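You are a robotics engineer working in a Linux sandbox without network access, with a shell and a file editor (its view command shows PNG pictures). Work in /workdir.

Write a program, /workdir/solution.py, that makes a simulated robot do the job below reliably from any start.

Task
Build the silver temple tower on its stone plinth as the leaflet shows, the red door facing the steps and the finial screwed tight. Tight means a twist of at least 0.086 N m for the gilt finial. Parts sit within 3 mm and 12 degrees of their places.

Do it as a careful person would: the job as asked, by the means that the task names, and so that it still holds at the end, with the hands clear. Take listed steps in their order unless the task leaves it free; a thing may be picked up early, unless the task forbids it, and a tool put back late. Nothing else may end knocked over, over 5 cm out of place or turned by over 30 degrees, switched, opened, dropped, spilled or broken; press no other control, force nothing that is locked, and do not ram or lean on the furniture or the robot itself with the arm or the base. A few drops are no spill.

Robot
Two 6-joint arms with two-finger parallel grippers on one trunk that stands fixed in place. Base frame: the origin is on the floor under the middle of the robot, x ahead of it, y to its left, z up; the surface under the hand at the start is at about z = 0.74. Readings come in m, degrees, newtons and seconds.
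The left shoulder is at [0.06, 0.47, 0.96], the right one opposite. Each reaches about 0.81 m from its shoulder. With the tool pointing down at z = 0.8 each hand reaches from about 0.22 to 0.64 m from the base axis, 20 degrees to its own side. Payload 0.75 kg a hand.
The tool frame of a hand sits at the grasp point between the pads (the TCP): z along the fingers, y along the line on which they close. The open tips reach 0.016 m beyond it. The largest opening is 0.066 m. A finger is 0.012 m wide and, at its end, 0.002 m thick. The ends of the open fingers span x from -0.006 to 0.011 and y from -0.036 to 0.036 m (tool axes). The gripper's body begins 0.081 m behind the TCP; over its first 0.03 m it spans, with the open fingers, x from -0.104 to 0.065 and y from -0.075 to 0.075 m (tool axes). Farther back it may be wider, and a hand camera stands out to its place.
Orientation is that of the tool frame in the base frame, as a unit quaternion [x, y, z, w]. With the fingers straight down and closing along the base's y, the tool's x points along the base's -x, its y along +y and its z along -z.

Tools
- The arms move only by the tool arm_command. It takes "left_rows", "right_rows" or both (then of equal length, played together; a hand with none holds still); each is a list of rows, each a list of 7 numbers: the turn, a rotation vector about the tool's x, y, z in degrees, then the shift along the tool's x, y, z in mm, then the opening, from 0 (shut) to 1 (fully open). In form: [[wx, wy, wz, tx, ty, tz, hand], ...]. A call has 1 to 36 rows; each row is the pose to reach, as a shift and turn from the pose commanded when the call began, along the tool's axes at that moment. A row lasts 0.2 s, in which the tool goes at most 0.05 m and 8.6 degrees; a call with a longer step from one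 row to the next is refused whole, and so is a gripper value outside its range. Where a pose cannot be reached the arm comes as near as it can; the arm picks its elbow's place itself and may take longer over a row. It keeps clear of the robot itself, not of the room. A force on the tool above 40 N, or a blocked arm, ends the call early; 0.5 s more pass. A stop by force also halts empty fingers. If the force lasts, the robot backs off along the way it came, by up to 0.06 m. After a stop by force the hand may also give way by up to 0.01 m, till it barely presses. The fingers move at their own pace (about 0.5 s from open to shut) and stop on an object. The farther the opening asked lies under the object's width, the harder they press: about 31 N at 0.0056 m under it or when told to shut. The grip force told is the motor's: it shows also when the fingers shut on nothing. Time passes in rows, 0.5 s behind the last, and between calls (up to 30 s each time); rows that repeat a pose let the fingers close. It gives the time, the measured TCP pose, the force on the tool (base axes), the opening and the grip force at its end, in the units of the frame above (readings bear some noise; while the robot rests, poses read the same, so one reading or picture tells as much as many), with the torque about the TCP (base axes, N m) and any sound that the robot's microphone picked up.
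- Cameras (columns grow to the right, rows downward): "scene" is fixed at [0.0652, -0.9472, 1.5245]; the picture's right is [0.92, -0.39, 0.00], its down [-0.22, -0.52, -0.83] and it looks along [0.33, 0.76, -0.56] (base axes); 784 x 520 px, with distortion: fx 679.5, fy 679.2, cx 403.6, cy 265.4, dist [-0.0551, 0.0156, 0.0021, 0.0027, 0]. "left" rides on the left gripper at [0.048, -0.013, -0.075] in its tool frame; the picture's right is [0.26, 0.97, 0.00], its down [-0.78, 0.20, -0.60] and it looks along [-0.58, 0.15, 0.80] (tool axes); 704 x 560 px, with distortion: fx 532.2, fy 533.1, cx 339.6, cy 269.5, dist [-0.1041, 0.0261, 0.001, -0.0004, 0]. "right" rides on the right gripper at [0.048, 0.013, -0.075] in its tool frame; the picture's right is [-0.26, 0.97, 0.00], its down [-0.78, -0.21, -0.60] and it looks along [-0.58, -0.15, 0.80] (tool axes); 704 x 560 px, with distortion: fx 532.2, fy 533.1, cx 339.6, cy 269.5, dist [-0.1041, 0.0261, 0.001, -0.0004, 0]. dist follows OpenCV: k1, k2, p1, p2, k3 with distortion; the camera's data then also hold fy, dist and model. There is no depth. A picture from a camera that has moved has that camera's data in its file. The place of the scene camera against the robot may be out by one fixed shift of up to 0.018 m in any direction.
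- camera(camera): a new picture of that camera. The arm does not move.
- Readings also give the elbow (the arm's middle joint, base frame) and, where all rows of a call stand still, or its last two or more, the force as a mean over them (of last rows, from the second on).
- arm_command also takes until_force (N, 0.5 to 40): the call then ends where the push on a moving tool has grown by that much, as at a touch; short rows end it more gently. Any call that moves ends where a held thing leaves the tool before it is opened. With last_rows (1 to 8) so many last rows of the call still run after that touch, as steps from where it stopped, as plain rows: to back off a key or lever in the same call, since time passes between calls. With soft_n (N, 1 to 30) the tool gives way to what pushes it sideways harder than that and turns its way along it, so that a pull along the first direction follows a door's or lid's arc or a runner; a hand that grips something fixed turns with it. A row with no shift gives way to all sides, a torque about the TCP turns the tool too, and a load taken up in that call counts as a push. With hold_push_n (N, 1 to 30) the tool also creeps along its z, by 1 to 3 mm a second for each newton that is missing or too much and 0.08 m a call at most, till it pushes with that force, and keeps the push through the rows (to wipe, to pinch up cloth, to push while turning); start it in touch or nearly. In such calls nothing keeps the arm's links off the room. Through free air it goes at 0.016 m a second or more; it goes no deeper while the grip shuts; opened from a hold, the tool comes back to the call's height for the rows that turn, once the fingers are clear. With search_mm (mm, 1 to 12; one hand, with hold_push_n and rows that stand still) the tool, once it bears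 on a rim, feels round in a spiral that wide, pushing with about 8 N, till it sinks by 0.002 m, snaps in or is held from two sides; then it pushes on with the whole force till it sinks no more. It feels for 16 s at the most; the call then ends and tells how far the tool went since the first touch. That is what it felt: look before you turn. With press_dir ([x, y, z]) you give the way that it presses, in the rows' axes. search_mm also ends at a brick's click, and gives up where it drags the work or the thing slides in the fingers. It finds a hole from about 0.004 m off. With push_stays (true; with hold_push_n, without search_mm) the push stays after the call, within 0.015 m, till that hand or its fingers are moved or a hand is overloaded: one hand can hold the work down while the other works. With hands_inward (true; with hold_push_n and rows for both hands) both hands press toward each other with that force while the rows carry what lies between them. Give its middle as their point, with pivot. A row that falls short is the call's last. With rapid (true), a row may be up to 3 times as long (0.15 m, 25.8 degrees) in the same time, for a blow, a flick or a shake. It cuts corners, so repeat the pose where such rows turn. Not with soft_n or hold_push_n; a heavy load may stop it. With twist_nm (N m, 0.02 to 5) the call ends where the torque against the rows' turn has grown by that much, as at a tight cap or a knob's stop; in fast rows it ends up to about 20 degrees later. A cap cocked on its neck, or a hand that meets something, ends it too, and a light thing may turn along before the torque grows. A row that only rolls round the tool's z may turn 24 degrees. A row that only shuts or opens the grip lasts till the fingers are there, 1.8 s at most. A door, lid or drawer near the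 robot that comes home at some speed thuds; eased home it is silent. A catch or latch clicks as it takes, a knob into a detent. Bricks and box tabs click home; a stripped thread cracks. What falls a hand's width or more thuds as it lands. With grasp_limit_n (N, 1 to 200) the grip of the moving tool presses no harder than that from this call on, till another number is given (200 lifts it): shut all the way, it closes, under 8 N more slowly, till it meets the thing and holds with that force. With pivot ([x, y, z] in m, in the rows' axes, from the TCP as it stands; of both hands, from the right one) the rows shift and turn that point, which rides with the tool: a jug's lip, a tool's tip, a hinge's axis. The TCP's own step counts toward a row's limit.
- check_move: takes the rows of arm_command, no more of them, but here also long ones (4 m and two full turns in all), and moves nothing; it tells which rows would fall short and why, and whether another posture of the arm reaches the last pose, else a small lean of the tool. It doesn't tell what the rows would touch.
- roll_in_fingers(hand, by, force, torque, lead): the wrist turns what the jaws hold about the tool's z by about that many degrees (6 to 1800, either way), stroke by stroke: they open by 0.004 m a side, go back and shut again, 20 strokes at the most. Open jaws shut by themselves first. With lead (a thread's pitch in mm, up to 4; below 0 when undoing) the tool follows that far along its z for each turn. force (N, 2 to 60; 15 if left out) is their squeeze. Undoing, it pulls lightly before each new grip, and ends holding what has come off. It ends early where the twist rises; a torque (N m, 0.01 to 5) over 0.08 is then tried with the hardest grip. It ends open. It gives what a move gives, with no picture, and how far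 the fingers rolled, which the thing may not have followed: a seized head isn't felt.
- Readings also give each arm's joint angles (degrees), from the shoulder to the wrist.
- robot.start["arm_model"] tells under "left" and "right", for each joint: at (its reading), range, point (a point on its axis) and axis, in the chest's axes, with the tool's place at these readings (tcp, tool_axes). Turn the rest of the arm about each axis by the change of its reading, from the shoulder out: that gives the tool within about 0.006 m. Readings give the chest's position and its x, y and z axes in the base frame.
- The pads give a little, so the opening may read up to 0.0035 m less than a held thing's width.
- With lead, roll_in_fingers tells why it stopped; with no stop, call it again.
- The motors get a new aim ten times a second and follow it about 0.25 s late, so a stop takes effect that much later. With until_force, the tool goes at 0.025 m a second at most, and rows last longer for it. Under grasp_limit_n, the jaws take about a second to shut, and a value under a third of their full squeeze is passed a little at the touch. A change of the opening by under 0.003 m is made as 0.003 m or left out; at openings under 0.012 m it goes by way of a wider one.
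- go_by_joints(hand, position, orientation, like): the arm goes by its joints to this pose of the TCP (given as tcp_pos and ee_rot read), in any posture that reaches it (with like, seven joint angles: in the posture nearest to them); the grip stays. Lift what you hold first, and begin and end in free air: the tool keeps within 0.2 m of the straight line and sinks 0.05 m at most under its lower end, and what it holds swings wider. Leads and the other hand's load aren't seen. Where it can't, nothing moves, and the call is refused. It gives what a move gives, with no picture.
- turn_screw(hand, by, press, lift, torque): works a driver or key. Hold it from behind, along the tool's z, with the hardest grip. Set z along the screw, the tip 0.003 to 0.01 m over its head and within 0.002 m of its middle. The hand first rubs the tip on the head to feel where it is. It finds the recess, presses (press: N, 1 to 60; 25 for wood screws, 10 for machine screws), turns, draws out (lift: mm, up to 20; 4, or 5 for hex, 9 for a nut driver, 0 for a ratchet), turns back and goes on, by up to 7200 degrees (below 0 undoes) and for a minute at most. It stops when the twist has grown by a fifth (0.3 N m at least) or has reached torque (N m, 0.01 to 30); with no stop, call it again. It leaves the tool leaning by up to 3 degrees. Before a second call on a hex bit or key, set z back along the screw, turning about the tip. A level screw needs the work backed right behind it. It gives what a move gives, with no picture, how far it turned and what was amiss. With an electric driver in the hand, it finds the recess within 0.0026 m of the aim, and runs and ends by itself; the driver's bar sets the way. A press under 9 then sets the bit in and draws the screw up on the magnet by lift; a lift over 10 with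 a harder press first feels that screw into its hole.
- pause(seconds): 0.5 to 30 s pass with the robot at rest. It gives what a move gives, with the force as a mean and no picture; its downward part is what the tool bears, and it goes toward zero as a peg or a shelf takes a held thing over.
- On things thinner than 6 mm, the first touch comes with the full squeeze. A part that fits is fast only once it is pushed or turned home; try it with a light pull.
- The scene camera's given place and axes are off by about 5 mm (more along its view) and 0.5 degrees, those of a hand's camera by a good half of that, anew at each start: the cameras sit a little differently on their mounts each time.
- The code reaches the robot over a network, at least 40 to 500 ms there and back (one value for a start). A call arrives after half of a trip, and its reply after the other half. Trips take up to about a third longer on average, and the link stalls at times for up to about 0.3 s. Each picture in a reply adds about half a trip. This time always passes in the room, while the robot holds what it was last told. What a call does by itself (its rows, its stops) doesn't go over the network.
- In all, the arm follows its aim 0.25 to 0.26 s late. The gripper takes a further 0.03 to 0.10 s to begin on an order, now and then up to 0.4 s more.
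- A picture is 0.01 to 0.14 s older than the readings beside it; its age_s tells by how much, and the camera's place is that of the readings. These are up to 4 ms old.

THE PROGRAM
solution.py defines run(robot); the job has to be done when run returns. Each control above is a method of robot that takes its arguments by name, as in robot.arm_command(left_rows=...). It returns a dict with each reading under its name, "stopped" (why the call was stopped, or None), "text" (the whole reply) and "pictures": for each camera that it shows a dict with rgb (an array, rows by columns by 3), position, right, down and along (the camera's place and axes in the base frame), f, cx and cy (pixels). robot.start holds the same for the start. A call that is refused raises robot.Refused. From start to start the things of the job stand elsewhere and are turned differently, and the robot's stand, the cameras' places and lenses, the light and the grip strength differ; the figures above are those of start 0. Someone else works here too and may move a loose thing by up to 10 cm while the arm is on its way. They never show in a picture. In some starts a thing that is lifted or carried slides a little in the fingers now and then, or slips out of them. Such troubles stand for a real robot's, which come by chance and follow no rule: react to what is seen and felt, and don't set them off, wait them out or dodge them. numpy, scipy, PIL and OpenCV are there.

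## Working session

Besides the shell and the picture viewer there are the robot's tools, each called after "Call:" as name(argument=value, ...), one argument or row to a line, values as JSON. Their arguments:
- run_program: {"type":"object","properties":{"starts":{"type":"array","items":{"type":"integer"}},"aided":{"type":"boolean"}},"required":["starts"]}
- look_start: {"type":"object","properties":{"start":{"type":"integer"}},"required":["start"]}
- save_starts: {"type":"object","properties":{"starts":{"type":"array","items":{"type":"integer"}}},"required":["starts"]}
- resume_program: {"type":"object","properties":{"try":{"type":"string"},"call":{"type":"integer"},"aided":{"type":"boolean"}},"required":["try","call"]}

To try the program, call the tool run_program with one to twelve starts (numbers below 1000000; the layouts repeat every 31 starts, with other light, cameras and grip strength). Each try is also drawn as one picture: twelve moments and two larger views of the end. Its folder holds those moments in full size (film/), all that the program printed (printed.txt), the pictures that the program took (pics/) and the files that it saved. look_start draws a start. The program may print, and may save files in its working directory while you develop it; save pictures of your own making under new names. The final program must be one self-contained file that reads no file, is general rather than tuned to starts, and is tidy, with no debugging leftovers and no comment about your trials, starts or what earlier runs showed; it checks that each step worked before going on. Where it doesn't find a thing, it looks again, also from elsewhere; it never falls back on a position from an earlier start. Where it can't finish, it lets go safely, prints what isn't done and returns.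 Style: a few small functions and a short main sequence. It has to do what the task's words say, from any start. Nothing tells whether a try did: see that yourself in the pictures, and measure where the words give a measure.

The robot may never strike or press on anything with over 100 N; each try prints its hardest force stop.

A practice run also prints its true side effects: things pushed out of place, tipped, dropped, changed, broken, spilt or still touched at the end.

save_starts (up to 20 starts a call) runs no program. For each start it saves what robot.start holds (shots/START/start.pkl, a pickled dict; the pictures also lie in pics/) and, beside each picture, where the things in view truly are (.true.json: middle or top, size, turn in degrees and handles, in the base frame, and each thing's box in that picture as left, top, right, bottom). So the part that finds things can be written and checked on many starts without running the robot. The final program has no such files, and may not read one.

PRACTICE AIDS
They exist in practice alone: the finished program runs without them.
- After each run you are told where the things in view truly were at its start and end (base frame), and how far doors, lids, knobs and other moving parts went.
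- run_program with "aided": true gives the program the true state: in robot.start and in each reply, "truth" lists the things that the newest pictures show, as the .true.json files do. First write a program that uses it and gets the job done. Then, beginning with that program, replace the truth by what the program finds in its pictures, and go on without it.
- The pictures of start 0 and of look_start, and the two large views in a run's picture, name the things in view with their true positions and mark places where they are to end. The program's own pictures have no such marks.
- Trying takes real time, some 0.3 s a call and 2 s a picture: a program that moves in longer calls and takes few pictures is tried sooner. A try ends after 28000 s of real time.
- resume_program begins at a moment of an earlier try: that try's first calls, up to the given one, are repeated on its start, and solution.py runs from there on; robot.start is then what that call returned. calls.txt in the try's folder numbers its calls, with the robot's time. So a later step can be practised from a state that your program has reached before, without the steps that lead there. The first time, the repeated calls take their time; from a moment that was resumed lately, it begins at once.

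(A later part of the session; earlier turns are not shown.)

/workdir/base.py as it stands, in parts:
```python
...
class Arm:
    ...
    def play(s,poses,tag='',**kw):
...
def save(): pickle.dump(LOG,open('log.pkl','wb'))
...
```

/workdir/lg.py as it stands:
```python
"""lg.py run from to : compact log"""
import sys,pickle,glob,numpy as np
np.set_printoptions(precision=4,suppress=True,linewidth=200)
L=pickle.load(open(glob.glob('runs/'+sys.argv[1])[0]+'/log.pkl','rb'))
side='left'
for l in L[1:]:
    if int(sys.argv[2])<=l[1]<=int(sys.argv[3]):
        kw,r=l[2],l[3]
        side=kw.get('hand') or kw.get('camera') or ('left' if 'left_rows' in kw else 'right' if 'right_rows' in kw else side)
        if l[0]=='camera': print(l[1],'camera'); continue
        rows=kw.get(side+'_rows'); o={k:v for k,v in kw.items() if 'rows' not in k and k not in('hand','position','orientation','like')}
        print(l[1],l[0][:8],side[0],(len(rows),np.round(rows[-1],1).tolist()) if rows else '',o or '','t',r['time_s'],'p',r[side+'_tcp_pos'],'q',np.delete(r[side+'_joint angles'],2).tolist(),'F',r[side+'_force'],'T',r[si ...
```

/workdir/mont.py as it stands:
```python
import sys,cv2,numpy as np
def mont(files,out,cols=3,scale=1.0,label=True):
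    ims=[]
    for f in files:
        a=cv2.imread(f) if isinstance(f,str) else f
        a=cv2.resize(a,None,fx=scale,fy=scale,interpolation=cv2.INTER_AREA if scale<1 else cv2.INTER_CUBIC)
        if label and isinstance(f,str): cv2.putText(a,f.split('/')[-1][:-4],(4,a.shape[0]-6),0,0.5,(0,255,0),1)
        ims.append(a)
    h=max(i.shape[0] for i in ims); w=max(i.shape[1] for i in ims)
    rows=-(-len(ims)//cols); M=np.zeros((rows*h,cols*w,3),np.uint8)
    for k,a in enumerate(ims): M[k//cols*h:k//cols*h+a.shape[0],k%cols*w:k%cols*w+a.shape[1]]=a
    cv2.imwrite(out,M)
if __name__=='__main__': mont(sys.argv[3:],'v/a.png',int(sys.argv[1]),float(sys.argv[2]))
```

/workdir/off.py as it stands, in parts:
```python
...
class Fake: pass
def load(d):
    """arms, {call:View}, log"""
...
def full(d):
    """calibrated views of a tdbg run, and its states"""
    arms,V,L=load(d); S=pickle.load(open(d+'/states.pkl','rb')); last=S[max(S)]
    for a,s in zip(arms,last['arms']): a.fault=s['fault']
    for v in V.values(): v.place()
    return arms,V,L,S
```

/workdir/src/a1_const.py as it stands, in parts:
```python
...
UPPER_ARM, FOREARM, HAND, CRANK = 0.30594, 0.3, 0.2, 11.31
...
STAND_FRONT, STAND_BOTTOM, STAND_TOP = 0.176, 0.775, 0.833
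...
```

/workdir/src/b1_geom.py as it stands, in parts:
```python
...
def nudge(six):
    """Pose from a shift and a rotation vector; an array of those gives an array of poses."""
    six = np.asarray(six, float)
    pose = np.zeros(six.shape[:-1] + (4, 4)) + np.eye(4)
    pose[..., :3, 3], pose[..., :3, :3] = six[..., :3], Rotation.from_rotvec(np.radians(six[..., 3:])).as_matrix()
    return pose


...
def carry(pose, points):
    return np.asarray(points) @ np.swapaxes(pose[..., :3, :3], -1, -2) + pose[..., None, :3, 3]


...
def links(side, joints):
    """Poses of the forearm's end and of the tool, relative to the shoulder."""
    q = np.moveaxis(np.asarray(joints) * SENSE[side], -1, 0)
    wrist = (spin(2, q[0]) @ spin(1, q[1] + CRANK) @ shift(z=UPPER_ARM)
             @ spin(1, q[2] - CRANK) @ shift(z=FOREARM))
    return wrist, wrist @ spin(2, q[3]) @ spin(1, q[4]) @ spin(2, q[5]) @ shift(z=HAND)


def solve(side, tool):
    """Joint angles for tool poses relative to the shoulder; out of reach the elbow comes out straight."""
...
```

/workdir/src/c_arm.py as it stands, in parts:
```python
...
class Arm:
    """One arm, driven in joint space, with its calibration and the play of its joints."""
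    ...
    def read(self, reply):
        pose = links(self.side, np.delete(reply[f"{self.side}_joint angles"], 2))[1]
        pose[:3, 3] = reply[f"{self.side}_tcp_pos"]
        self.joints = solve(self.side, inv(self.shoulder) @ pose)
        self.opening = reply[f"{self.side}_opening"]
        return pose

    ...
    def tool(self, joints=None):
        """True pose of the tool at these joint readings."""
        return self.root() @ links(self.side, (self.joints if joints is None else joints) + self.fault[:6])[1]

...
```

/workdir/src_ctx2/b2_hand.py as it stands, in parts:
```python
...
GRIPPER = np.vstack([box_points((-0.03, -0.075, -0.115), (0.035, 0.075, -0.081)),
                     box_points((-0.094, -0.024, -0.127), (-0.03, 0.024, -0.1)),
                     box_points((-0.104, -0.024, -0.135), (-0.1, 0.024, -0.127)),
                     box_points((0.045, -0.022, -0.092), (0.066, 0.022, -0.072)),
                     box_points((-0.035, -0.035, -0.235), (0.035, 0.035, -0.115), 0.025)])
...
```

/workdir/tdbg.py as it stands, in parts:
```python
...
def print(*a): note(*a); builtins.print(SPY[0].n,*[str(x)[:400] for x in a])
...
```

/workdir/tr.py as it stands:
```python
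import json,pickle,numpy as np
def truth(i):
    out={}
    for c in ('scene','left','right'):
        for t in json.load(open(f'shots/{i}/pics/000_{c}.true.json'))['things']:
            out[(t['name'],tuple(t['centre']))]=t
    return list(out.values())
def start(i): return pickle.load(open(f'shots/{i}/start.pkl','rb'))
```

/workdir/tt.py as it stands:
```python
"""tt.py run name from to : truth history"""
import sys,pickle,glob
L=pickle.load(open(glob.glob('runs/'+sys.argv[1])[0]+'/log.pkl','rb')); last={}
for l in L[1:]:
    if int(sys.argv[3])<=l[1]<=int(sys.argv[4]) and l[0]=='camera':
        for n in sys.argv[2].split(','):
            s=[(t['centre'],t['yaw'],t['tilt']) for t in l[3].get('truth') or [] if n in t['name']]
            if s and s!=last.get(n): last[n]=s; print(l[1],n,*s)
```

View /workdir/v/a.png

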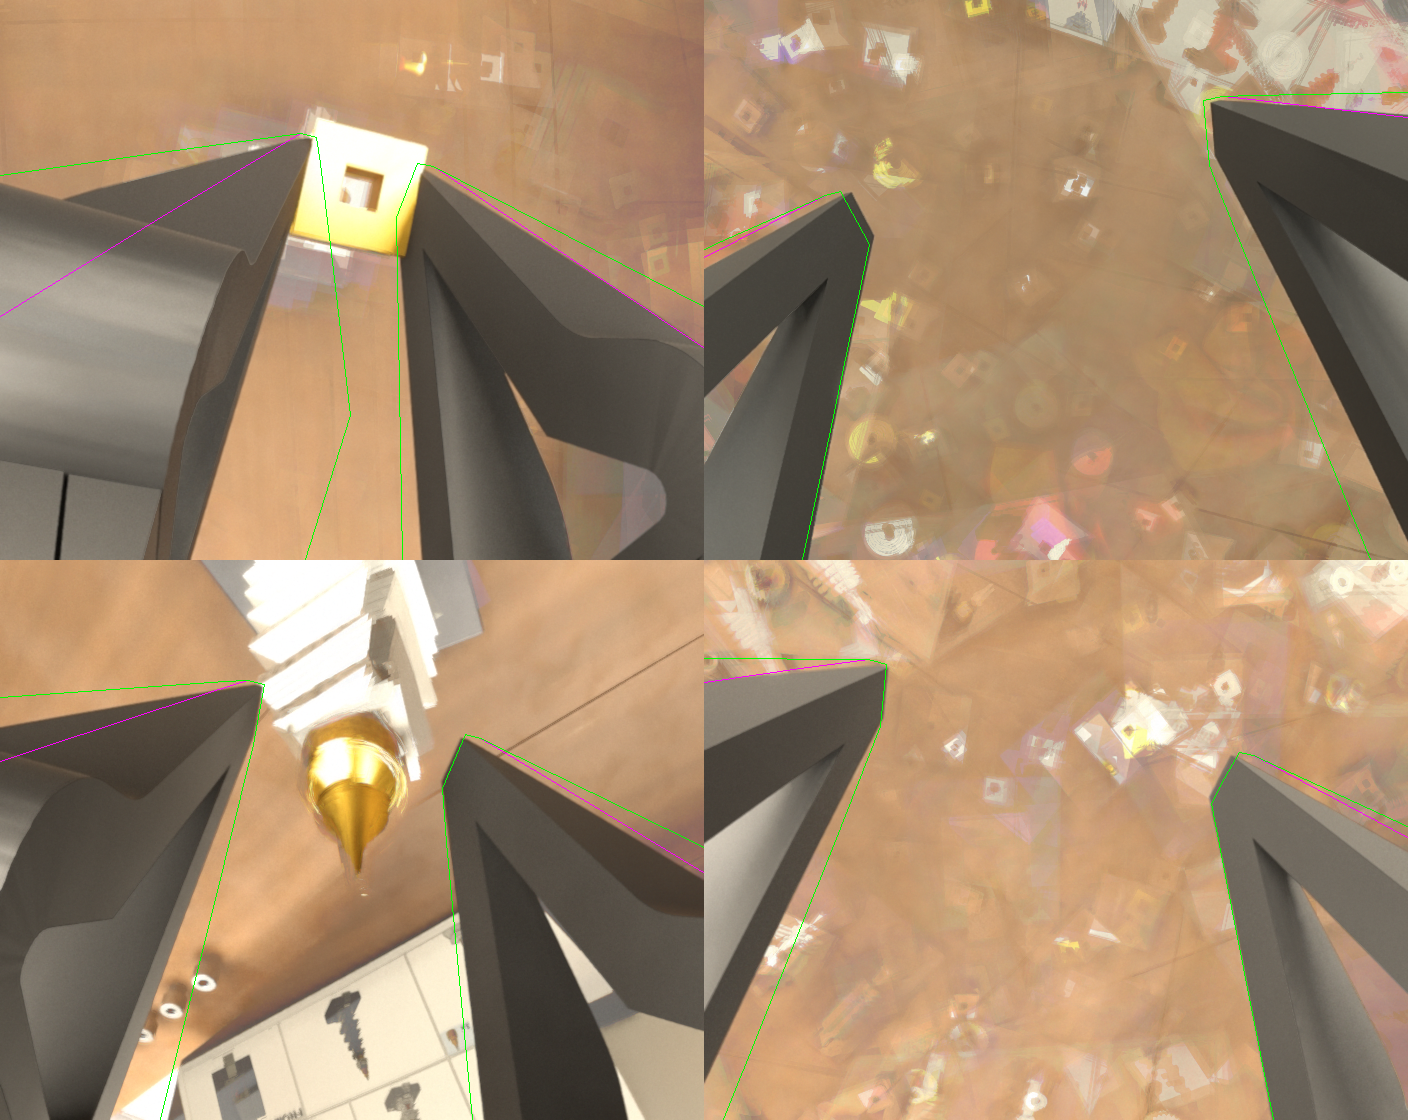

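```bash
cd /workdir; cat > o13.py <<'E'
from off import *
F=pickle.load(open('v/fing.pkl','rb'))
outer={18:[[(310,138),(65,198)],[(424,171),(704,345)]],38:[[(260,126),(0,167)],[(462,178),(704,328)]],66:[[(183,107),(0,120)],[(532,195),(704,305)]]}
inner={18:[[(310,138),(190,558)],[(402,255),(423,558)]],38:[[(255,175),(97,558)],[(444,225),(482,558)]],66:[[(180,158),(0,487)],[(507,238),(567,558)]]}
def res(p):
    r=[]; kx,kn,ki,ko,t=p
    for kind,lines in enumerate((inner,outer)):
      for k,ls in lines.items():
        im,M,K,D,op=F['left',k]
        for side,l in zip((-1,1),ls):
            u=cv2.undistortPoints(np.array(l,float)[:,None],K,D)[:,0]; rays=np.c_[u,[1,1]]@M[:3,:3].T; n=np.cross(*rays); n/=norm(n)
            x=1 if kind or (k==18 and side<0) else -1
            for b in (0,.025,.05): r.append(n@(np.array([.003+x*(.006+(kx if x>0 else kn)*b),side*(op/2+(t+ko*b if kind else ki*b)),.016-b])-M[:3,3]))
    return np.array(r)*1e3
s=least_squares(res,[.24,.24,.1,.4,.002]); print(s.x,s.fun.round(1).reshape(-1,3))
E
python3 o13.py
```

```text
[ 0.1147  0.3615  0.1189  0.6656 -0.0001] [[-1.2  0.1  1.5]
 [ 0.5 -0.1 -0.7]
 [-0.5 -0.8 -1.1]
 [ 0.6 -0.2 -0.9]
 [-0.8 -1.3 -1.8]
 [ 0.5 -0.1 -0.7]
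 [-0.5  0.1  0.7]
 [-0.5  0.1  0.7]
 [-0.2 -0.3 -0.4]
 [-0.5 -0.3 -0.2]
 [-0.1 -0.9 -1.7]
 [-0.2 -1.  -1.8]]
```

```bash
cd /workdir; n(){ awk -v a=$2 -v b=$3 '$1>=a && $1<=b' runs/025_start$1/notes.txt | grep -v -E "^ *[0-9]+ (plinth|finial) \[" | cut -c1-150; }; n 128 1228 1260; python3 lg.py 025_start128 1240 1252 | cut -c1-260; python3 tt.py 025_start128 crown 1 1262; n 133 895 1100 | grep -v sink; python3 lg.py 025_start133 909 922 | cut -c1-260;  python3 tt.py 025_start133 finial 1 1100
```

```text
1231 sink 0.2 [-0.1  0.9  0.8  0.2 -0.1 -0.2]
1232 sink 0.183 [ 0.2  1.7  1.3  0.2  0.2 -0.2]
1237 refit plinth [-0.9 -0.1  0.   0.   0.  -0.2] 0.49
1237 sits narrowest roof [ 0.5  0.2 -1.   0.   0.  -0.5] 0.87
1237 MOVE crown block right tilt 33 0 [ 0.25  -0.228  0.745] -> [ 0.438 -0.098  0.941]
1240 refit crown block [-0.3  0.9  0.   0.   0.   0.1] 1.44
1251 at grasp [ 4.2  9.9 -2.9 -1.1  0.3 -0.8]
1252 Trying again, as the crown block is not between the pads, which are 0 mm apart.
1260 Not done: the crown block is not on the tower, the finial is not on the tower, the finial is not tight.
1240 camera
1241 arm_comm r (3, [0.0, 0.0, 0.0, 0.0, 0.0, -0.0, 0.5])  t 2623.2 p [0.2591, -0.2319, 0.8262] q [27.9, 10.5, 138.8, 61.5, 42.1, 51.2] F [4.0, 1.4, 4.2] T [0.1, 0.22, 0.23] op 0.0359 0.0    
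1242 arm_comm r (8, [-1.5, 0.4, -1.6, -23.2, 12.5, 38.9, 0.5])  t 2625.8 p [0.2651, -0.2267, 0.7781] q [28.3, 21.2, 137.9, 73.9, 37.7, 35.1] F [-6.8, -4.0, 6.8] T [0.15, 0.18, 0.21] op 0.0359 0.0    
1243 arm_comm r (4, [-0.5, 0.0, -0.2, 4.0, -3.8, -7.2, 0.5])  t 2627.5 p [0.2634, -0.2283, 0.7781] q [28.2, 20.9, 138.3, 73.7, 37.5, 35.5] F [9.0, 4.3, -11.3] T [0.18, 0.13, 0.03] op 0.0359 0.1    
1244 arm_comm r (4, [0.3, -0.1, 0.0, -0.0, -2.1, 0.3, 0.5])  t 2629.2 p [0.2608, -0.2288, 0.778] q [28.4, 20.8, 138.8, 74.2, 37.4, 35.1] F [10.9, 3.4, -10.5] T [0.22, 0.22, 0.17] op 0.0359 0.0    
1245 arm_comm r (4, [0.5, 0.2, 0.1, 0.5, -2.9, 0.3, 0.5])  t 2630.9 p [0.2589, -0.2282, 0.7782] q [28.5, 20.8, 138.9, 74.1, 37.7, 35.1] F [9.7, 4.4, -8.7] T [-0.24, -0.24, -0.12] op 0.0359 0.1    
1246 arm_comm r (4, [-0.1, -0.4, 0.4, -3.0, -0.2, -0.6, 0.5])  t 2632.5 p [0.2559, -0.2311, 0.7768] q [28.5, 20.7, 139.3, 73.7, 37.4, 35.6] F [10.4, 4.6, -11.0] T [0.2, 0.15, 0.15] op 0.0359 0.1    
1247 arm_comm r (4, [-0.4, 0.5, -0.2, -8.7, 10.5, 16.6, 0.5])  t 2634.2 p [0.2638, -0.2256, 0.7651] q [28.6, 24.0, 138.0, 78.3, 36.8, 30.3] F [-7.5, -6.0, 7.6] T [0.18, 0.17, 0.22] op 0.0359 0.0    
1248 arm_comm r (4, [0.3, -0.3, 0.3, 2.2, -8.8, -7.2, 0.5])  t 2635.8 p [0.2581, -0.2294, 0.7652] q [28.6, 23.5, 138.8, 77.3, 36.8, 31.4] F [9.4, 5.8, -12.7] T [0.25, 0.19, 0.04] op 0.0359 0.0    
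1249 arm_comm r (4, [0.2, -0.1, 0.2, -0.8, -1.2, -0.0, 0.5])  t 2637.5 p [0.2557, -0.2318, 0.7647] q [28.5, 23.4, 138.9, 75.8, 36.9, 32.9] F [4.1, 3.0, -9.9] T [-0.18, -0.16, -0.01] op 0.0359 0.1    
1250 arm_comm r (4, [1.1, -0.0, 0.8, -7.0, -5.4, 8.4, 0.5])  t 2639.2 p [0.2558, -0.2311, 0.7636] q [28.4, 23.7, 139.1, 77.2, 36.8, 31.1] F [0.3, 2.2, 5.1] T [-0.27, -0.23, -0.07] op 0.0359 0.1    
1251 arm_comm r (4, [-2.8, 0.6, -2.0, 13.0, 20.3, -10.6, 0.5])  t 2640.9 p [0.2652, -0.2262, 0.7693] q [28.5, 23.1, 137.8, 76.6, 36.9, 32.5] F [-2.7, -1.5, -8.9] T [-0.08, -0.05, -0.07] op 0.0359 0.0    
1252 arm_comm r (3, [0.0, 0.0, 0.0, -0.0, 0.0, 0.0, 0.0])  t 2642.6 p [0.2674, -0.2247, 0.7731] q [28.5, 22.4, 137.8, 76.7, 36.9, 32.3] F [0.1, -1.5, -4.5] T [0.21, 0.22, 0.21] op 0.0 21.6    
8 crown ([0.246, -0.229, 0.745], -162.0, 0)
1261 crown ([0.278, -0.222, 0.745], -175.0, 0)
 908 refit plinth [ 0.6 -0.7  0.   0.   0.   0.4] 0.54
 908 sits crown block [-0.6  0.3  0.2  0.   0.   1. ] 0.33
 908 MOVE finial left tilt 0 0 [0.219 0.02  0.749] -> [0.231 0.041 0.749]
 910 refit finial [ 0.  -0.9  0.3 -1.5  0.  -0. ] 0.66
 921 at grasp [  0.1   0.1 -29.4   0.    0.1   0.4]
 922 Trying again, as the finial is not between the pads, which are 0 mm apart.
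 973 found 1 of 1 plinth [0.348 0.176] 75
 973 MOVE finial left tilt 0 0 [0.219 0.02  0.749] -> [0.231 0.041 0.749]
 978 refit finial [ 0.  -0.1  0.5  2.   0.  -0. ] 0.73
 989 at grasp [-12.4   0.3  -8.7   0.   -1.7   0.3]
 990 Trying again, as the finial is not between the pads, which are 0 mm apart.
1041 found 1 of 1 plinth [0.348 0.176] 75
1041 MOVE finial left tilt 15 0 [0.217 0.024 0.749] -> [0.269 0.048 0.749]
1046 refit finial [ 0.  -1.   0.5 -0.4  0.   0. ] 0.75
1057 at grasp [-0.1 -0.1 -1.7  0.   0.1  0.3]
1070 MOVE finial right tilt 42 0 [0.27  0.03  0.749] -> [0.27 0.03 0.74]
1075 refit finial [0.  0.6 1.4 0.6 0.  0. ] 0.9
1081 at grasp [-0.2  0.5 -0.1 -0.1  0.  -0.1]
1092 MOVE finial left tilt 0 0 [0.27  0.03  0.758] -> [0.348 0.176 0.951]
1097 refit finial [1.2 0.5 0.  0.  0.  0. ] 0.55
909 arm_comm l (20, [43.2, -35.4, -84.2, -222.1, 128.6, 76.6, 1.0])  t 1611.9 p [0.2251, 0.008, 0.8216] q [70.4, 37.0, 81.4, -0.3, 62.0, 1.8] F [-5.0, 14.6, 5.1] T [0.38, 0.19, -0.08] op 0.0655 0.0    
910 camera
911 arm_comm l (3, [-0.0, 0.0, -0.0, 0.0, 0.0, 0.0, 0.5])  t 1613.8 p [0.2252, 0.0075, 0.8204] q [70.5, 37.1, 81.4, -0.3, 61.9, 1.8] F [-1.4, 7.3, 4.3] T [0.34, 0.21, 0.01] op 0.0314 0.0    
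912 arm_comm l (8, [-0.5, 0.9, -1.3, 4.9, 1.6, 52.3, 0.5])  t 1615.2 p [0.2245, 0.0111, 0.7883] q [70.5, 40.4, 82.4, -0.7, 58.6, 2.9] F [0.3, 0.3, 4.5] T [0.41, 0.16, -0.01] op 0.0314 0.1    
913 arm_comm l (4, [0.4, 0.0, -0.2, 0.1, -1.2, -0.0, 0.5])  t 1616.6 p [0.2241, 0.0106, 0.7877] q [70.5, 40.4, 82.3, -0.5, 58.5, 3.0] F [-4.0, 13.0, 3.9] T [0.02, -0.03, -0.08] op 0.0314 0.1    
914 arm_comm l (4, [0.0, 0.0, -0.2, -0.1, 0.2, 1.8, 0.5])  t 1617.9 p [0.2241, 0.0104, 0.7877] q [70.5, 40.5, 82.3, -0.4, 58.5, 3.0] F [-3.6, 10.4, 2.3] T [0.07, -0.04, -0.09] op 0.0314 0.0    
915 arm_comm l (4, [0.0, -0.0, -0.2, -0.2, -0.0, 1.7, 0.5])  t 1619.3 p [0.2243, 0.0103, 0.7865] q [70.5, 40.6, 82.3, -0.4, 58.4, 3.0] F [-2.8, 7.6, 4.7] T [0.41, 0.09, -0.1] op 0.0314 0.1    
916 arm_comm l (4, [-0.0, 0.1, -0.2, 0.7, 0.0, 2.3, 0.5])  t 1620.7 p [0.2244, 0.0102, 0.7863] q [70.5, 40.7, 82.2, -0.4, 58.3, 3.0] F [-2.3, 6.6, 4.6] T [0.37, 0.07, -0.07] op 0.0314 0.0    
917 arm_comm l (4, [-0.0, 0.1, -0.2, 0.4, -0.0, 14.1, 0.5])  t 1621.5 p [0.2244, 0.0102, 0.7863] q [70.5, 40.7, 82.2, -0.4, 58.3, 3.0] F [-1.0, 6.5, 4.6] T [0.36, 0.06, -0.02] op 0.0314 0.1    
918 arm_comm l (4, [-0.0, 0.0, 0.0, -0.0, 0.0, -0.0, 0.5])  t 1622.9 p [0.2244, 0.0101, 0.7861] q [70.4, 40.7, 82.2, -0.4, 58.3, 3.0] F [-2.7, 5.6, 5.3] T [0.3, 0.05, -0.08] op 0.0314 0.0    
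919 arm_comm l (4, [-0.0, 0.1, -0.2, 0.7, 0.0, 2.3, 0.5])  t 1623.9 p [0.2245, 0.0101, 0.786] q [70.4, 40.7, 82.2, -0.4, 58.3, 3.0] F [-2.5, 5.3, 4.5] T [0.33, -0.01, -0.09] op 0.0314 0.1    
920 arm_comm l (4, [-0.0, 0.1, -0.2, 0.8, 0.0, 2.3, 0.5])  t 1625.3 p [0.2245, 0.01, 0.7858] q [70.4, 40.7, 82.2, -0.4, 58.3, 3.0] F [-1.4, 5.6, 4.3] T [0.26, 0.01, -0.05] op 0.0314 0.1    
921 arm_comm l (4, [-0.0, 0.1, -0.2, 0.9, 0.1, 2.4, 0.5])  t 1626.7 p [0.2245, 0.01, 0.7856] q [70.4, 40.8, 82.2, -0.4, 58.3, 3.0] F [-1.6, 5.5, 3.7] T [0.27, 0.03, -0.08] op 0.0314 0.1    
922 arm_comm l (3, [-0.0, -0.0, 0.0, 0.0, 0.0, 0.0, 0.0])  t 1628.1 p [0.2247, 0.0095, 0.7854] q [70.4, 40.8, 82.2, -0.4, 58.1, 3.2] F [0.0, 1.3, 3.6] T [0.37, 0.21, -0.03] op 0.0 25.3    
8 finial ([0.217, 0.019, 0.749], 107.0, 90)
1000 finial ([0.215, 0.023, 0.749], 130.0, 90)
1075 finial ([0.268, 0.028, 0.749], -87.0, 90)
1097 finial ([0.267, 0.03, 0.758], -85.0, 0)
```

```bash
cd /workdir; python3 - <<'E'
import pickle,glob,re,collections
C=collections.Counter(); ex={}
for f in sorted(glob.glob('/workdir/runs/025*/log.pkl')):
    L=pickle.load(open(f,'rb'))
    for l in L[1:]:
        for line in (l[3].get('text') or '').split('\n'):
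            if not re.match(r'(time_s|left_|right_|chest|left joints|right joints)',line):
                k=re.sub(r'-?\d+\.?\d*','#',line)[:170]; C[k]+=1; ex.setdefault(k,[]).append((f[-11:-8],l[1],line[:260]))
for k,n in C.most_common(30):
    print(n,ex[k][0][2]); print('     ',[(a,b) for a,b,_ in ex[k]][:40] if n<200 else '')
E
```

```text
2197 taken
      
1168 stops so far: 1, the hardest at 40 N
      
8 left hand out of reach, approached as far as the arm can: row 4 (row 4: the arm would meet the robot's body; short by 0.004 m and 0.0 degrees)
      [('133', 142), ('133', 909), ('133', 912), ('133', 917), ('133', 919), ('133', 977), ('133', 985), ('133', 1053)]
7 stopped in row 3 (right hand): the force on the tool passed its limit at 40 N (the readings are from after the stop); the commanded pose is now the measured one
      [('129', 85), ('129', 87), ('129', 89), ('129', 595), ('129', 597), ('129', 646), ('129', 688)]
2 stopped in row 4 (left hand): the force on the tool passed its limit at 40 N (the readings are from after the stop); the commanded pose is now the measured one
      [('128', 872), ('128', 1170)]
1 stopped in row 16 (left hand): the held thing left the tool; the commanded pose is now the measured one
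      [('128', 488)]
1 right hand out of reach, approached as far as the arm can: row 1 (row 1: the arm would meet the robot's body; short by 0.006 m and 0.0 degrees)
      [('129', 768)]
1 heard: thud, thud
      [('129', 809)]
1 heard: thud
      [('131', 347)]
1 stopped in row 16 (right hand): the held thing left the tool; the commanded pose is now the measured one
      [('131', 347)]
```

```bash
cd /workdir; python3 - <<'E'
import pickle,glob,re,collections
for s,cs in(('133',(142,909,912,917,977,985,1053)),('129',(768,))):
    L=pickle.load(open('/workdir/runs/025_start%s/log.pkl'%s,'rb'))
    for l in L[1:]:
        if l[1] in cs:
            side='left' if 'left_rows' in l[2] else 'right'; r=l[3]
            print(s,l[1],[x[55:] for x in r['text'].split('\n') if 'out of reach' in x],r[side+'_tcp_pos'],r[side+'_ee_rot'],r[side+'_joint angles'],r[side+'_elbow'],r['stopped'],[k for k in r if 'reach' in k or 'short' in k])
E
awk '$1>=125 && $1<=200' runs/025_start133/notes.txt | cut -c1-150; awk '$1>=750 && $1<=775' runs/025_start129/notes.txt | cut -c1-150
```

```text
133 142 ["n: row 4 (row 4: the arm would meet the robot's body; short by 0.004 m and 0.0 degrees)"] [0.3407, 0.1789, 0.8042] [0.94, -0.081, 0.327, 0.049] [58.7, 20.1, 0.0, 130.4, -89.7, 26.4, -48.4] [0.1419, 0.3339, 1.221] None ['left hand out of reach, approached as far as the arm can']
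133 909 ["n: row 17 (row 17: the arm would meet the robot's body; short by 0.006 m and 1.0 degrees)"] [0.2251, 0.008, 0.8216] [0.564, 0.826, 0.003, -0.001] [70.4, 37.0, 0.0, 81.4, -0.3, 62.0, 1.8] [0.1361, 0.2549, 1.1639] None ['left hand out of reach, approached as far as the arm can']
133 912 ["n: row 4 (row 4: the arm would meet the robot's body; short by 0.01 m and 0.0 degrees)"] [0.2245, 0.0111, 0.7883] [0.558, 0.829, 0.011, -0.006] [70.5, 40.4, 0.0, 82.4, -0.7, 58.6, 2.9] [0.14, 0.2439, 1.1501] None ['left hand out of reach, approached as far as the arm can']
133 917 ["n: row 1 (row 1: the arm would meet the robot's body; short by 0.013 m and 0.0 degrees)"] [0.2244, 0.0102, 0.7863] [0.557, 0.83, 0.009, -0.007] [70.5, 40.7, 0.0, 82.2, -0.4, 58.3, 3.0] [0.141, 0.2431, 1.1489] None ['left hand out of reach, approached as far as the arm can']
133 977 ["n: row 5 (row 5: the arm would meet the robot's body; short by 0.025 m and 3.0 degrees)"] [0.2284, -0.0097, 0.8187] [0.556, 0.831, -0.003, 0.013] [70.9, 39.3, 0.0, 77.6, -0.7, 61.8, 3.5] [0.1366, 0.2469, 1.1539] None ['left hand out of reach, approached as far as the arm can']
133 985 ["n: row 1 (row 1: the arm would meet the robot's body; short by 0.008 m and 1.0 degrees)"] [0.2278, -0.0052, 0.7727] [0.573, 0.82, -0.001, 0.009] [70.7, 43.6, 0.0, 79.6, -0.6, 56.1, 1.1] [0.142, 0.2342, 1.136] None ['left hand out of reach, approached as far as the arm can']
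133 1053 ["n: row 2 (row 2: the arm would meet the robot's body; short by 0.01 m and 1.0 degrees)"] [0.2287, 0.0135, 0.7609] [0.382, 0.914, 0.07, -0.119] [68.1, 52.7, 0.0, 65.5, 4.1, 77.2, 21.3] [0.163, 0.2153, 1.0951] None ['left hand out of reach, approached as far as the arm can']
129 768 ["an: row 1 (row 1: the arm would meet the robot's body; short by 0.006 m and 0.0 degrees)"] [0.3082, -0.0316, 0.7735] [-0.022, 0.906, 0.012, 0.422] [77.5, 44.0, 0.0, 96.9, -71.5, 51.1, 128.8] [0.1139, -0.225, 1.1351] None ['right hand out of reach, approached as far as the arm can']
 125 held [ 0.   0.  -0.1  0.   0.   0. ] 1.03
 133 sink 0.214 [ 0.8  0.3 -1.5  0.2 -0.1  0.1]
 136 sink 0.2 [ 0.5  0.6 -0.7 -0.  -0.1 -0.2]
 137 sink 0.168 [ 1.1  0.4  0.7  0.2 -0.1 -0.3]
 139 sink 0.136 [ 1.1  0.6 -3.4  0.1 -0.2 -0.2]
 140 sink 0.105 [ 1.1  0.6  0.6  0.1 -0.1 -0.3]
 141 sink 0.073 [ 0.2  0.4 -0.2  0.5 -0.4 -0. ]
 143 sink 0.041 [-0.1 -0.2  2.5 -0.4  0.3 -0. ]
 148 refit plinth [ 0.4 -0.5  0.   0.   0.   0.3] 0.49
 148 sits shrine room [-1.2 -0.6 -0.3  0.   0.  -0.2] -0.24
 148 Trying again, as the shrine room is not to be seen on the tower.
 199 plinth [(array([-0.0012,  0.    ]), array([0.348, 0.176]), np.float64(0.49)), (array([-0.0103,  0.0006]), array([0.12 , 0.376]), np.float64(-0.43
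 199 finial [(array([0.2244, 0.0027]), np.float64(2.87)), (array([0.2254, 0.01  ]), np.float64(2.15)), (array([ 0.2812, -0.3376]), np.float64(1.13))]
 199 sits shrine room [-0.5  0.2  0.5  0.   0.   0.9] 0.05
 199 found 11 of 12 plinth [0.347 0.176] 75
 199 Trying again, as the shrine room is not to be seen.
 752 refit plinth [ 0.1  0.1  0.   0.   0.  -0.1] 0.5
 752 sits crown block [-0.1  0.3 -1.3  0.   0.  -0.6] 0.89
 752 MOVE finial right tilt 42 0 [ 0.43  -0.257  0.749] -> [ 0.32  -0.045  0.74 ]
 754 refit finial [0.  1.1 0.  0.9 0.  0. ] 0.85
 760 at grasp [ 0.   0.8 -0.5 -0.1  0.   0. ]
 773 MOVE finial left tilt 0 0 [ 0.32  -0.045  0.758] -> [0.408 0.069 0.951]
```

View /workdir/runs/025_start133/film.png

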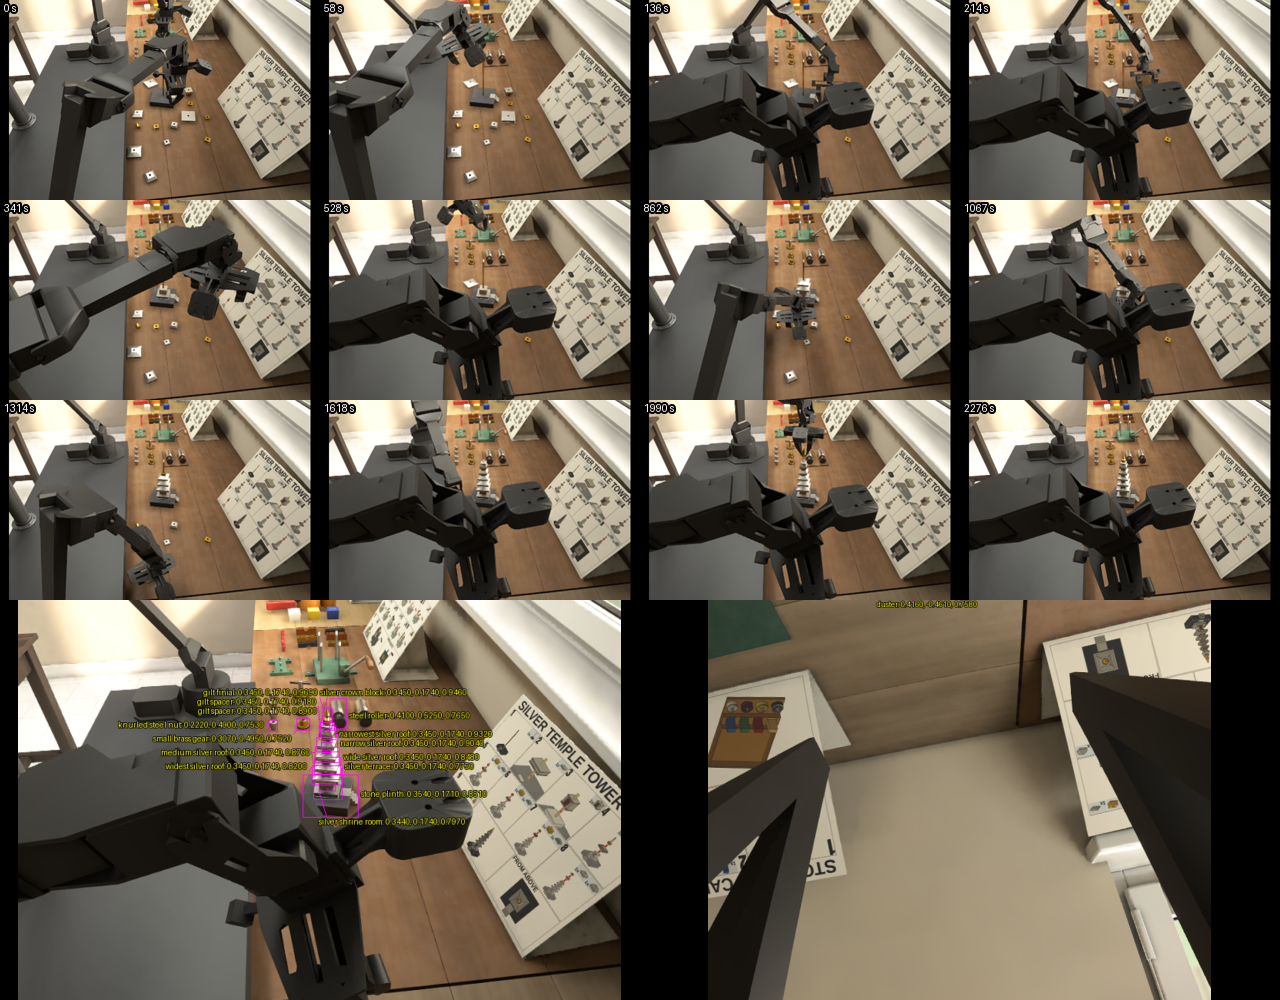

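```bash
cd /workdir; cat > o14.py <<'E'
from off import *
def fing(op,ko,kx=.24,ki=0):
    return np.array([(0.003 + x * (0.006 + kx * b), side * (op / 2 + (0.003 + ko * b if thick else ki*b)), 0.016 - b) for side in(-1,1) for b in np.linspace(0,.09,46) for x in (-1, 0, 1) for thick in (0, 1)])
def dist(P):
    d=np.c_[P[:,0]-STAND_FRONT,np.maximum(P[:,2]-STAND_TOP,STAND_BOTTOM-P[:,2])]; return (norm(np.maximum(d,0),axis=1)+np.minimum(d.max(1),0))
for s,cs in(('133',(142,909,912,917,921,977,985,1053)),('129',(768,))):
    L=pickle.load(open('/workdir/runs/025_start%s/log.pkl'%s,'rb')); S=pickle.load(open('/workdir/runs/025_start%s/states.pkl'%s,'rb'))
    r=Fake(); r.start=dict(L[0][1],pictures=L[0][2])
    for l in L[1:]:
        if l[1] in cs:
            side='left' if 'left_rows' in l[2] else 'right'; a=Arm(r,side); a.read(l[3]); out=[]
            for f in (a.fault*0,S[max(S)]['arms'][side=='right']['fault']):
                a.fault=f; T=a.tool(); g=dist(carry(T,GRIPPER)); out+=[(g.min()*1e3).round(1),GRIPPER[g.argmin()],[(dist(carry(T,fing(a.opening,k))).min()*1e3).round(1).item() for k in(.2,.5)]]
            print(s,l[1],*out)
E
python3 o14.py
```

```text
133 142 7.0 [-0.104  0.024 -0.127] [95.1, 90.4] 6.7 [-0.104  0.024 -0.127] [90.9, 84.1]
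133 909 61.1 [ 0.066 -0.022 -0.072] [4.9, -1.5] 62.2 [ 0.066 -0.022 -0.072] [5.0, -1.5]
133 912 28.8 [ 0.066 -0.022 -0.072] [10.7, -3.3] 30.1 [ 0.066 -0.022 -0.072] [11.5, -3.0]
133 917 26.7 [ 0.066 -0.022 -0.072] [10.2, -4.4] 28.0 [ 0.066 -0.022 -0.072] [11.0, -3.4]
133 921 26.1 [ 0.066 -0.022 -0.072] [10.1, -4.2] 27.5 [ 0.066 -0.022 -0.072] [11.0, -3.6]
133 977 56.2 [ 0.066 -0.022 -0.072] [6.7, -1.1] 57.5 [ 0.066 -0.022 -0.072] [6.7, -0.8]
133 985 13.1 [ 0.066 -0.022 -0.072] [9.4, -7.1] 16.5 [ 0.066 -0.022 -0.072] [10.6, -6.8]
133 1053 8.2 [ 0.009 -0.075 -0.081] [18.5, 0.7] 9.5 [ 0.009 -0.075 -0.081] [18.1, -0.1]
129 768 3.6 [ 0.035  0.035 -0.139] [54.5, 53.1] 11.2 [ 0.035 -0.035 -0.139] [61.0, 61.0]
```

```bash
cd /workdir; cat > o15.py <<'E'
from off import *
np.set_printoptions(precision=1,suppress=True,linewidth=200)
for d in sorted(glob.glob('runs/025_*')):
    S=pickle.load(open(d+'/states.pkl','rb')); K=sorted(S)
    for k in (K[len(K)//2],) + ((1237,) if '128' in d else ()):
        print(d[-3:],k,*['%s mid %s half %s'%(a['side'][0],a['play'].mean(0),np.diff(a['play'],axis=0)[0]/2) for a in S[k]['arms']])
E
python3 o15.py
```

```text
125 426 l mid [-0.1 -1.  -0.4  0.1  0.  -0. ] half [0.2 0.6 0.3 0.  0.3 0.3] r mid [ 0.  -1.1 -0.5 -0.1  0.   0.1] half [0.2 0.9 0.5 0.3 0.3 0.2]
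126 551 l mid [ 0.  -1.2 -0.4  0.  -0.1  0.2] half [0.2 1.  0.3 0.1 0.1 0.1] r mid [ 0.1 -1.6 -0.3 -0.3  0.1  0. ] half [0.1 1.2 0.4 0.3 0.2 0.1]
127 386 l mid [-0.2 -1.1 -0.4  0.2 -0.1 -0.3] half [0.2 0.6 0.2 0.2 0.  0.3] r mid [-0.2 -1.3 -0.3 -0.3  0.  -0.1] half [0.2 1.  0.4 0.1 0.4 0.1]
128 539 l mid [-0.1 -1.2 -0.1  0.  -0.1  0.1] half [0.2 0.8 0.3 0.2 0.2 0. ] r mid [ 0.2 -1.1 -0.3 -0.1  0.1  0.2] half [0.1 0.9 0.6 0.1 0.3 0.1]
128 1237 l mid [ 0.  -1.8 -0.   0.1 -0.5 -0.1] half [0.  1.4 0.8 0.3 0.6 0.2] r mid [-0.3 -2.  -0.9  0.3  0.7 -0.3] half [0.2 1.1 0.6 0.3 0.1 0.3]
129 628 l mid [ 0.  -0.9 -0.4  0.1 -0.1 -0. ] half [0.2 0.7 0.4 0.2 0.2 0.1] r mid [ 0.2 -1.6 -0.4 -0.1 -0.1  0.3] half [ 0.3  1.3  0.5  0.1  0.3 -0. ]
130 362 l mid [ 0.1 -1.3 -0.7 -0.2  0.3 -0.1] half [ 0.1  1.3  0.6  0.2  0.4 -0. ] r mid [ 0.  -1.2 -0.6  0.1 -0.1 -0. ] half [-0.   1.2  0.5  0.2  0.1  0.2]
131 406 l mid [-0.2 -1.1 -0.2  0.  -0.2 -0.1] half [0.1 0.9 0.2 0.3 0.4 0.3] r mid [-0.  -1.2 -0.3 -0.1  0.   0. ] half [0.2 0.8 0.4 0.2 0.2 0.2]
132 402 l mid [ 0.  -1.5 -0.5  0.2  0.1  0. ] half [0.2 1.2 0.2 0.2 0.3 0.5] r mid [-0.  -1.1 -0.7 -0.4  0.2  0.3] half [0.1 1.1 0.5 0.2 0.3 0.2]
133 606 l mid [-0.1 -1.3 -0.2  0.1  0.  -0.1] half [0.2 1.1 0.2 0.5 0.1 0.3] r mid [ 0.1 -1.  -0.4 -0.  -0.   0.1] half [0.1 0.8 0.4 0.  0.1 0.3]
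134 620 l mid [-0.1 -1.5 -0.4  0.3  0.   0. ] half [ 0.1  1.2  0.3 -0.   0.2  0.1] r mid [-0.3 -1.  -0.5 -0.2  0.1 -0.2] half [0.3 1.  0.3 0.2 0.3 0.2]
135 427 l mid [-0.  -1.5 -0.2  0.3 -0.1 -0. ] half [0.2 1.1 0.3 0.3 0.1 0.1] r mid [-0.1 -1.  -0.4  0.2 -0.1 -0.1] half [0.1 0.8 0.3 0.1 0.2 0.3]
136 355 l mid [ 0.1 -1.5 -0.3 -0.  -0.  -0.1] half [0.2 1.2 0.2 0.2 0.2 0.2] r mid [-0.1 -0.7 -0.4  0.1  0.  -0.1] half [0.3 0.4 0.2 0.  0.2 0.3]
```

```bash
cd /workdir; cat > o16.py <<'E'
from off import *
D=[]
for d in sorted(glob.glob('runs/025_*')):
    L=pickle.load(open(d+'/log.pkl','rb')); r=Fake(); r.start=dict(L[0][1],pictures=L[0][2]); A={s:Arm(r,s) for s in('left','right')}; ok={s:False for s in A}
    for l in L[1:]:
        if l[0]=='go_by_joints':
            a=A[l[2]['hand']]; a.aim=np.delete(l[2]['like'],2); a.read(l[3]); ok[a.side]=True
        elif l[0]=='arm_command':
            s='left' if 'left_rows' in l[2] else 'right'; a=A[s]; rows=np.array(l[2][s+'_rows']); q0=a.joints; P=links(s,a.aim)[1]@nudge(np.c_[rows[:,3:6]/1000,rows[:,:3]]); aims=np.vstack([a.aim,solve(s,P)]); a.aim=aims[-1]; a.read(l[3])
            if l[3]['stopped'] or 'out of reach' in l[3]['text']: ok[s]=False
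            if ok[s] and len(rows)>3 and np.allclose(rows[-1],rows[-3]):
                dq=np.diff(aims,axis=0); last=[np.sign(c[abs(c)>1e-3][-1]) if (abs(c)>1e-3).any() else 0 for c in dq.T]
                mono=[(c*g>-1e-3).all() for c,g in zip(dq.T,last)]
                D.append((int(d[-3:]),s=='right',l[1],*a.joints,*(a.aim-a.joints),*(a.joints-q0),*last,*mono,a.opening))
np.save('v/play.npy',np.array(D,float)); print(len(D))
E
python3 o16.py; cat > o17.py <<'E'
from off import *
import matplotlib; matplotlib.use('Agg'); import matplotlib.pyplot as plt
D=np.load('v/play.npy'); q,lead,mv,last,mono=[D[:,3+6*k:9+6*k] for k in range(5)]
def lever(q):
    a,b=np.radians(q[:,1]+CRANK),np.radians(q[:,1]+q[:,2]); e=UPPER_ARM*np.sin(a); w=FOREARM*np.sin(b)
    t=links('right',q*np.c_[np.zeros(len(q)),np.ones((len(q),5))]); h=(t[1][:,0,3]-t[0][:,0,3])
    return e,w,h
e,w,h=lever(q)
fig,ax=plt.subplots(4,4,figsize=(16,11))
for i,st in enumerate((128,125,130,136)):
  for side in(0,1):
    for k,(j,x) in enumerate(((1,e+.6*w+.25*h),(2,w+.45*h))):
        m=(D[:,0]==st)&(D[:,1]==side)&(mv[:,j]*last[:,j]>.4)&(mono[:,j]>0)
        ax[i,k*2+side].scatter(x[m],lead[m,j],c=last[m,j],s=8,cmap='coolwarm'); ax[i,k*2+side].set_title('%d %d q%d'%(st,side,j+1)); ax[i,k*2+side].set_ylim((-4,1) if j==1 else (-2,1))
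plt.tight_layout(); plt.savefig('v/a.png',dpi=80)
E
python3 o17.py
```

```text
6847Traceback (most recent call last):
  File "/workdir/o17.py", line 2, in <module>
    import matplotlib; matplotlib.use('Agg'); import matplotlib.pyplot as plt
    ^^^^^^^^^^^^^^^^^
ModuleNotFoundError: No module named 'matplotlib'
```

```bash
cd /workdir; cat > plot.py <<'E'
import cv2,numpy as np
def scatter(x,y,c,xl,yl,title,w=380,h=250):
    im=np.full((h,w,3),255,np.uint8); X=lambda v:int((v-xl[0])/(xl[1]-xl[0])*w); Y=lambda v:int(h-(v-yl[0])/(yl[1]-yl[0])*h)
    for v in np.arange(np.ceil(yl[0]),yl[1]+.1): cv2.line(im,(0,Y(v)),(w,Y(v)),(220,)*3); cv2.putText(im,'%g'%v,(2,Y(v)-2),0,.35,(0,0,0))
    for a,b,k in zip(x,y,c): cv2.circle(im,(X(a),Y(b)),2,(0,0,220) if k>0 else (220,0,0),-1)
    cv2.putText(im,title,(30,14),0,.45,(0,0,0)); cv2.rectangle(im,(0,0),(w-1,h-1),(0,0,0)); return im
def grid(ims,cols): cv2.imwrite('/workdir/v/a.png',np.vstack([np.hstack(ims[k:k+cols]) for k in range(0,len(ims),cols)]))
E
cat > o17.py <<'E'
from off import *
from plot import *
D=np.load('v/play.npy'); q,lead,mv,last,mono=[D[:,3+6*k:9+6*k] for k in range(5)]
def lever(q):
    a,b=np.radians(q[:,1]+CRANK),np.radians(q[:,1]+q[:,2]); e=UPPER_ARM*np.sin(a); w=FOREARM*np.sin(b)
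    t=links('right',q*np.c_[np.zeros(len(q)),np.ones((len(q),5))]); h=(t[1][:,0,3]-t[0][:,0,3])
    return e,w,h
e,w,h=lever(q)
if __name__=='__main__':
  ims=[]
  for i,st in enumerate((128,125,130)):
    for k,(j,x) in enumerate(((1,e+.6*w+.25*h),(2,w+.45*h))):
      for side in(0,1):
        m=(D[:,0]==st)&(D[:,1]==side)&(mv[:,j]*last[:,j]>.4)&(mono[:,j]>0)
        ims.append(scatter(x[m],lead[m,j],last[m,j],(0,.55),(-4.5,1) if j==1 else (-2,1),'%d %d q%d'%(st,side,j+1)))
  grid(ims,4)
E
python3 o17.py
```

```text
(no output)
```

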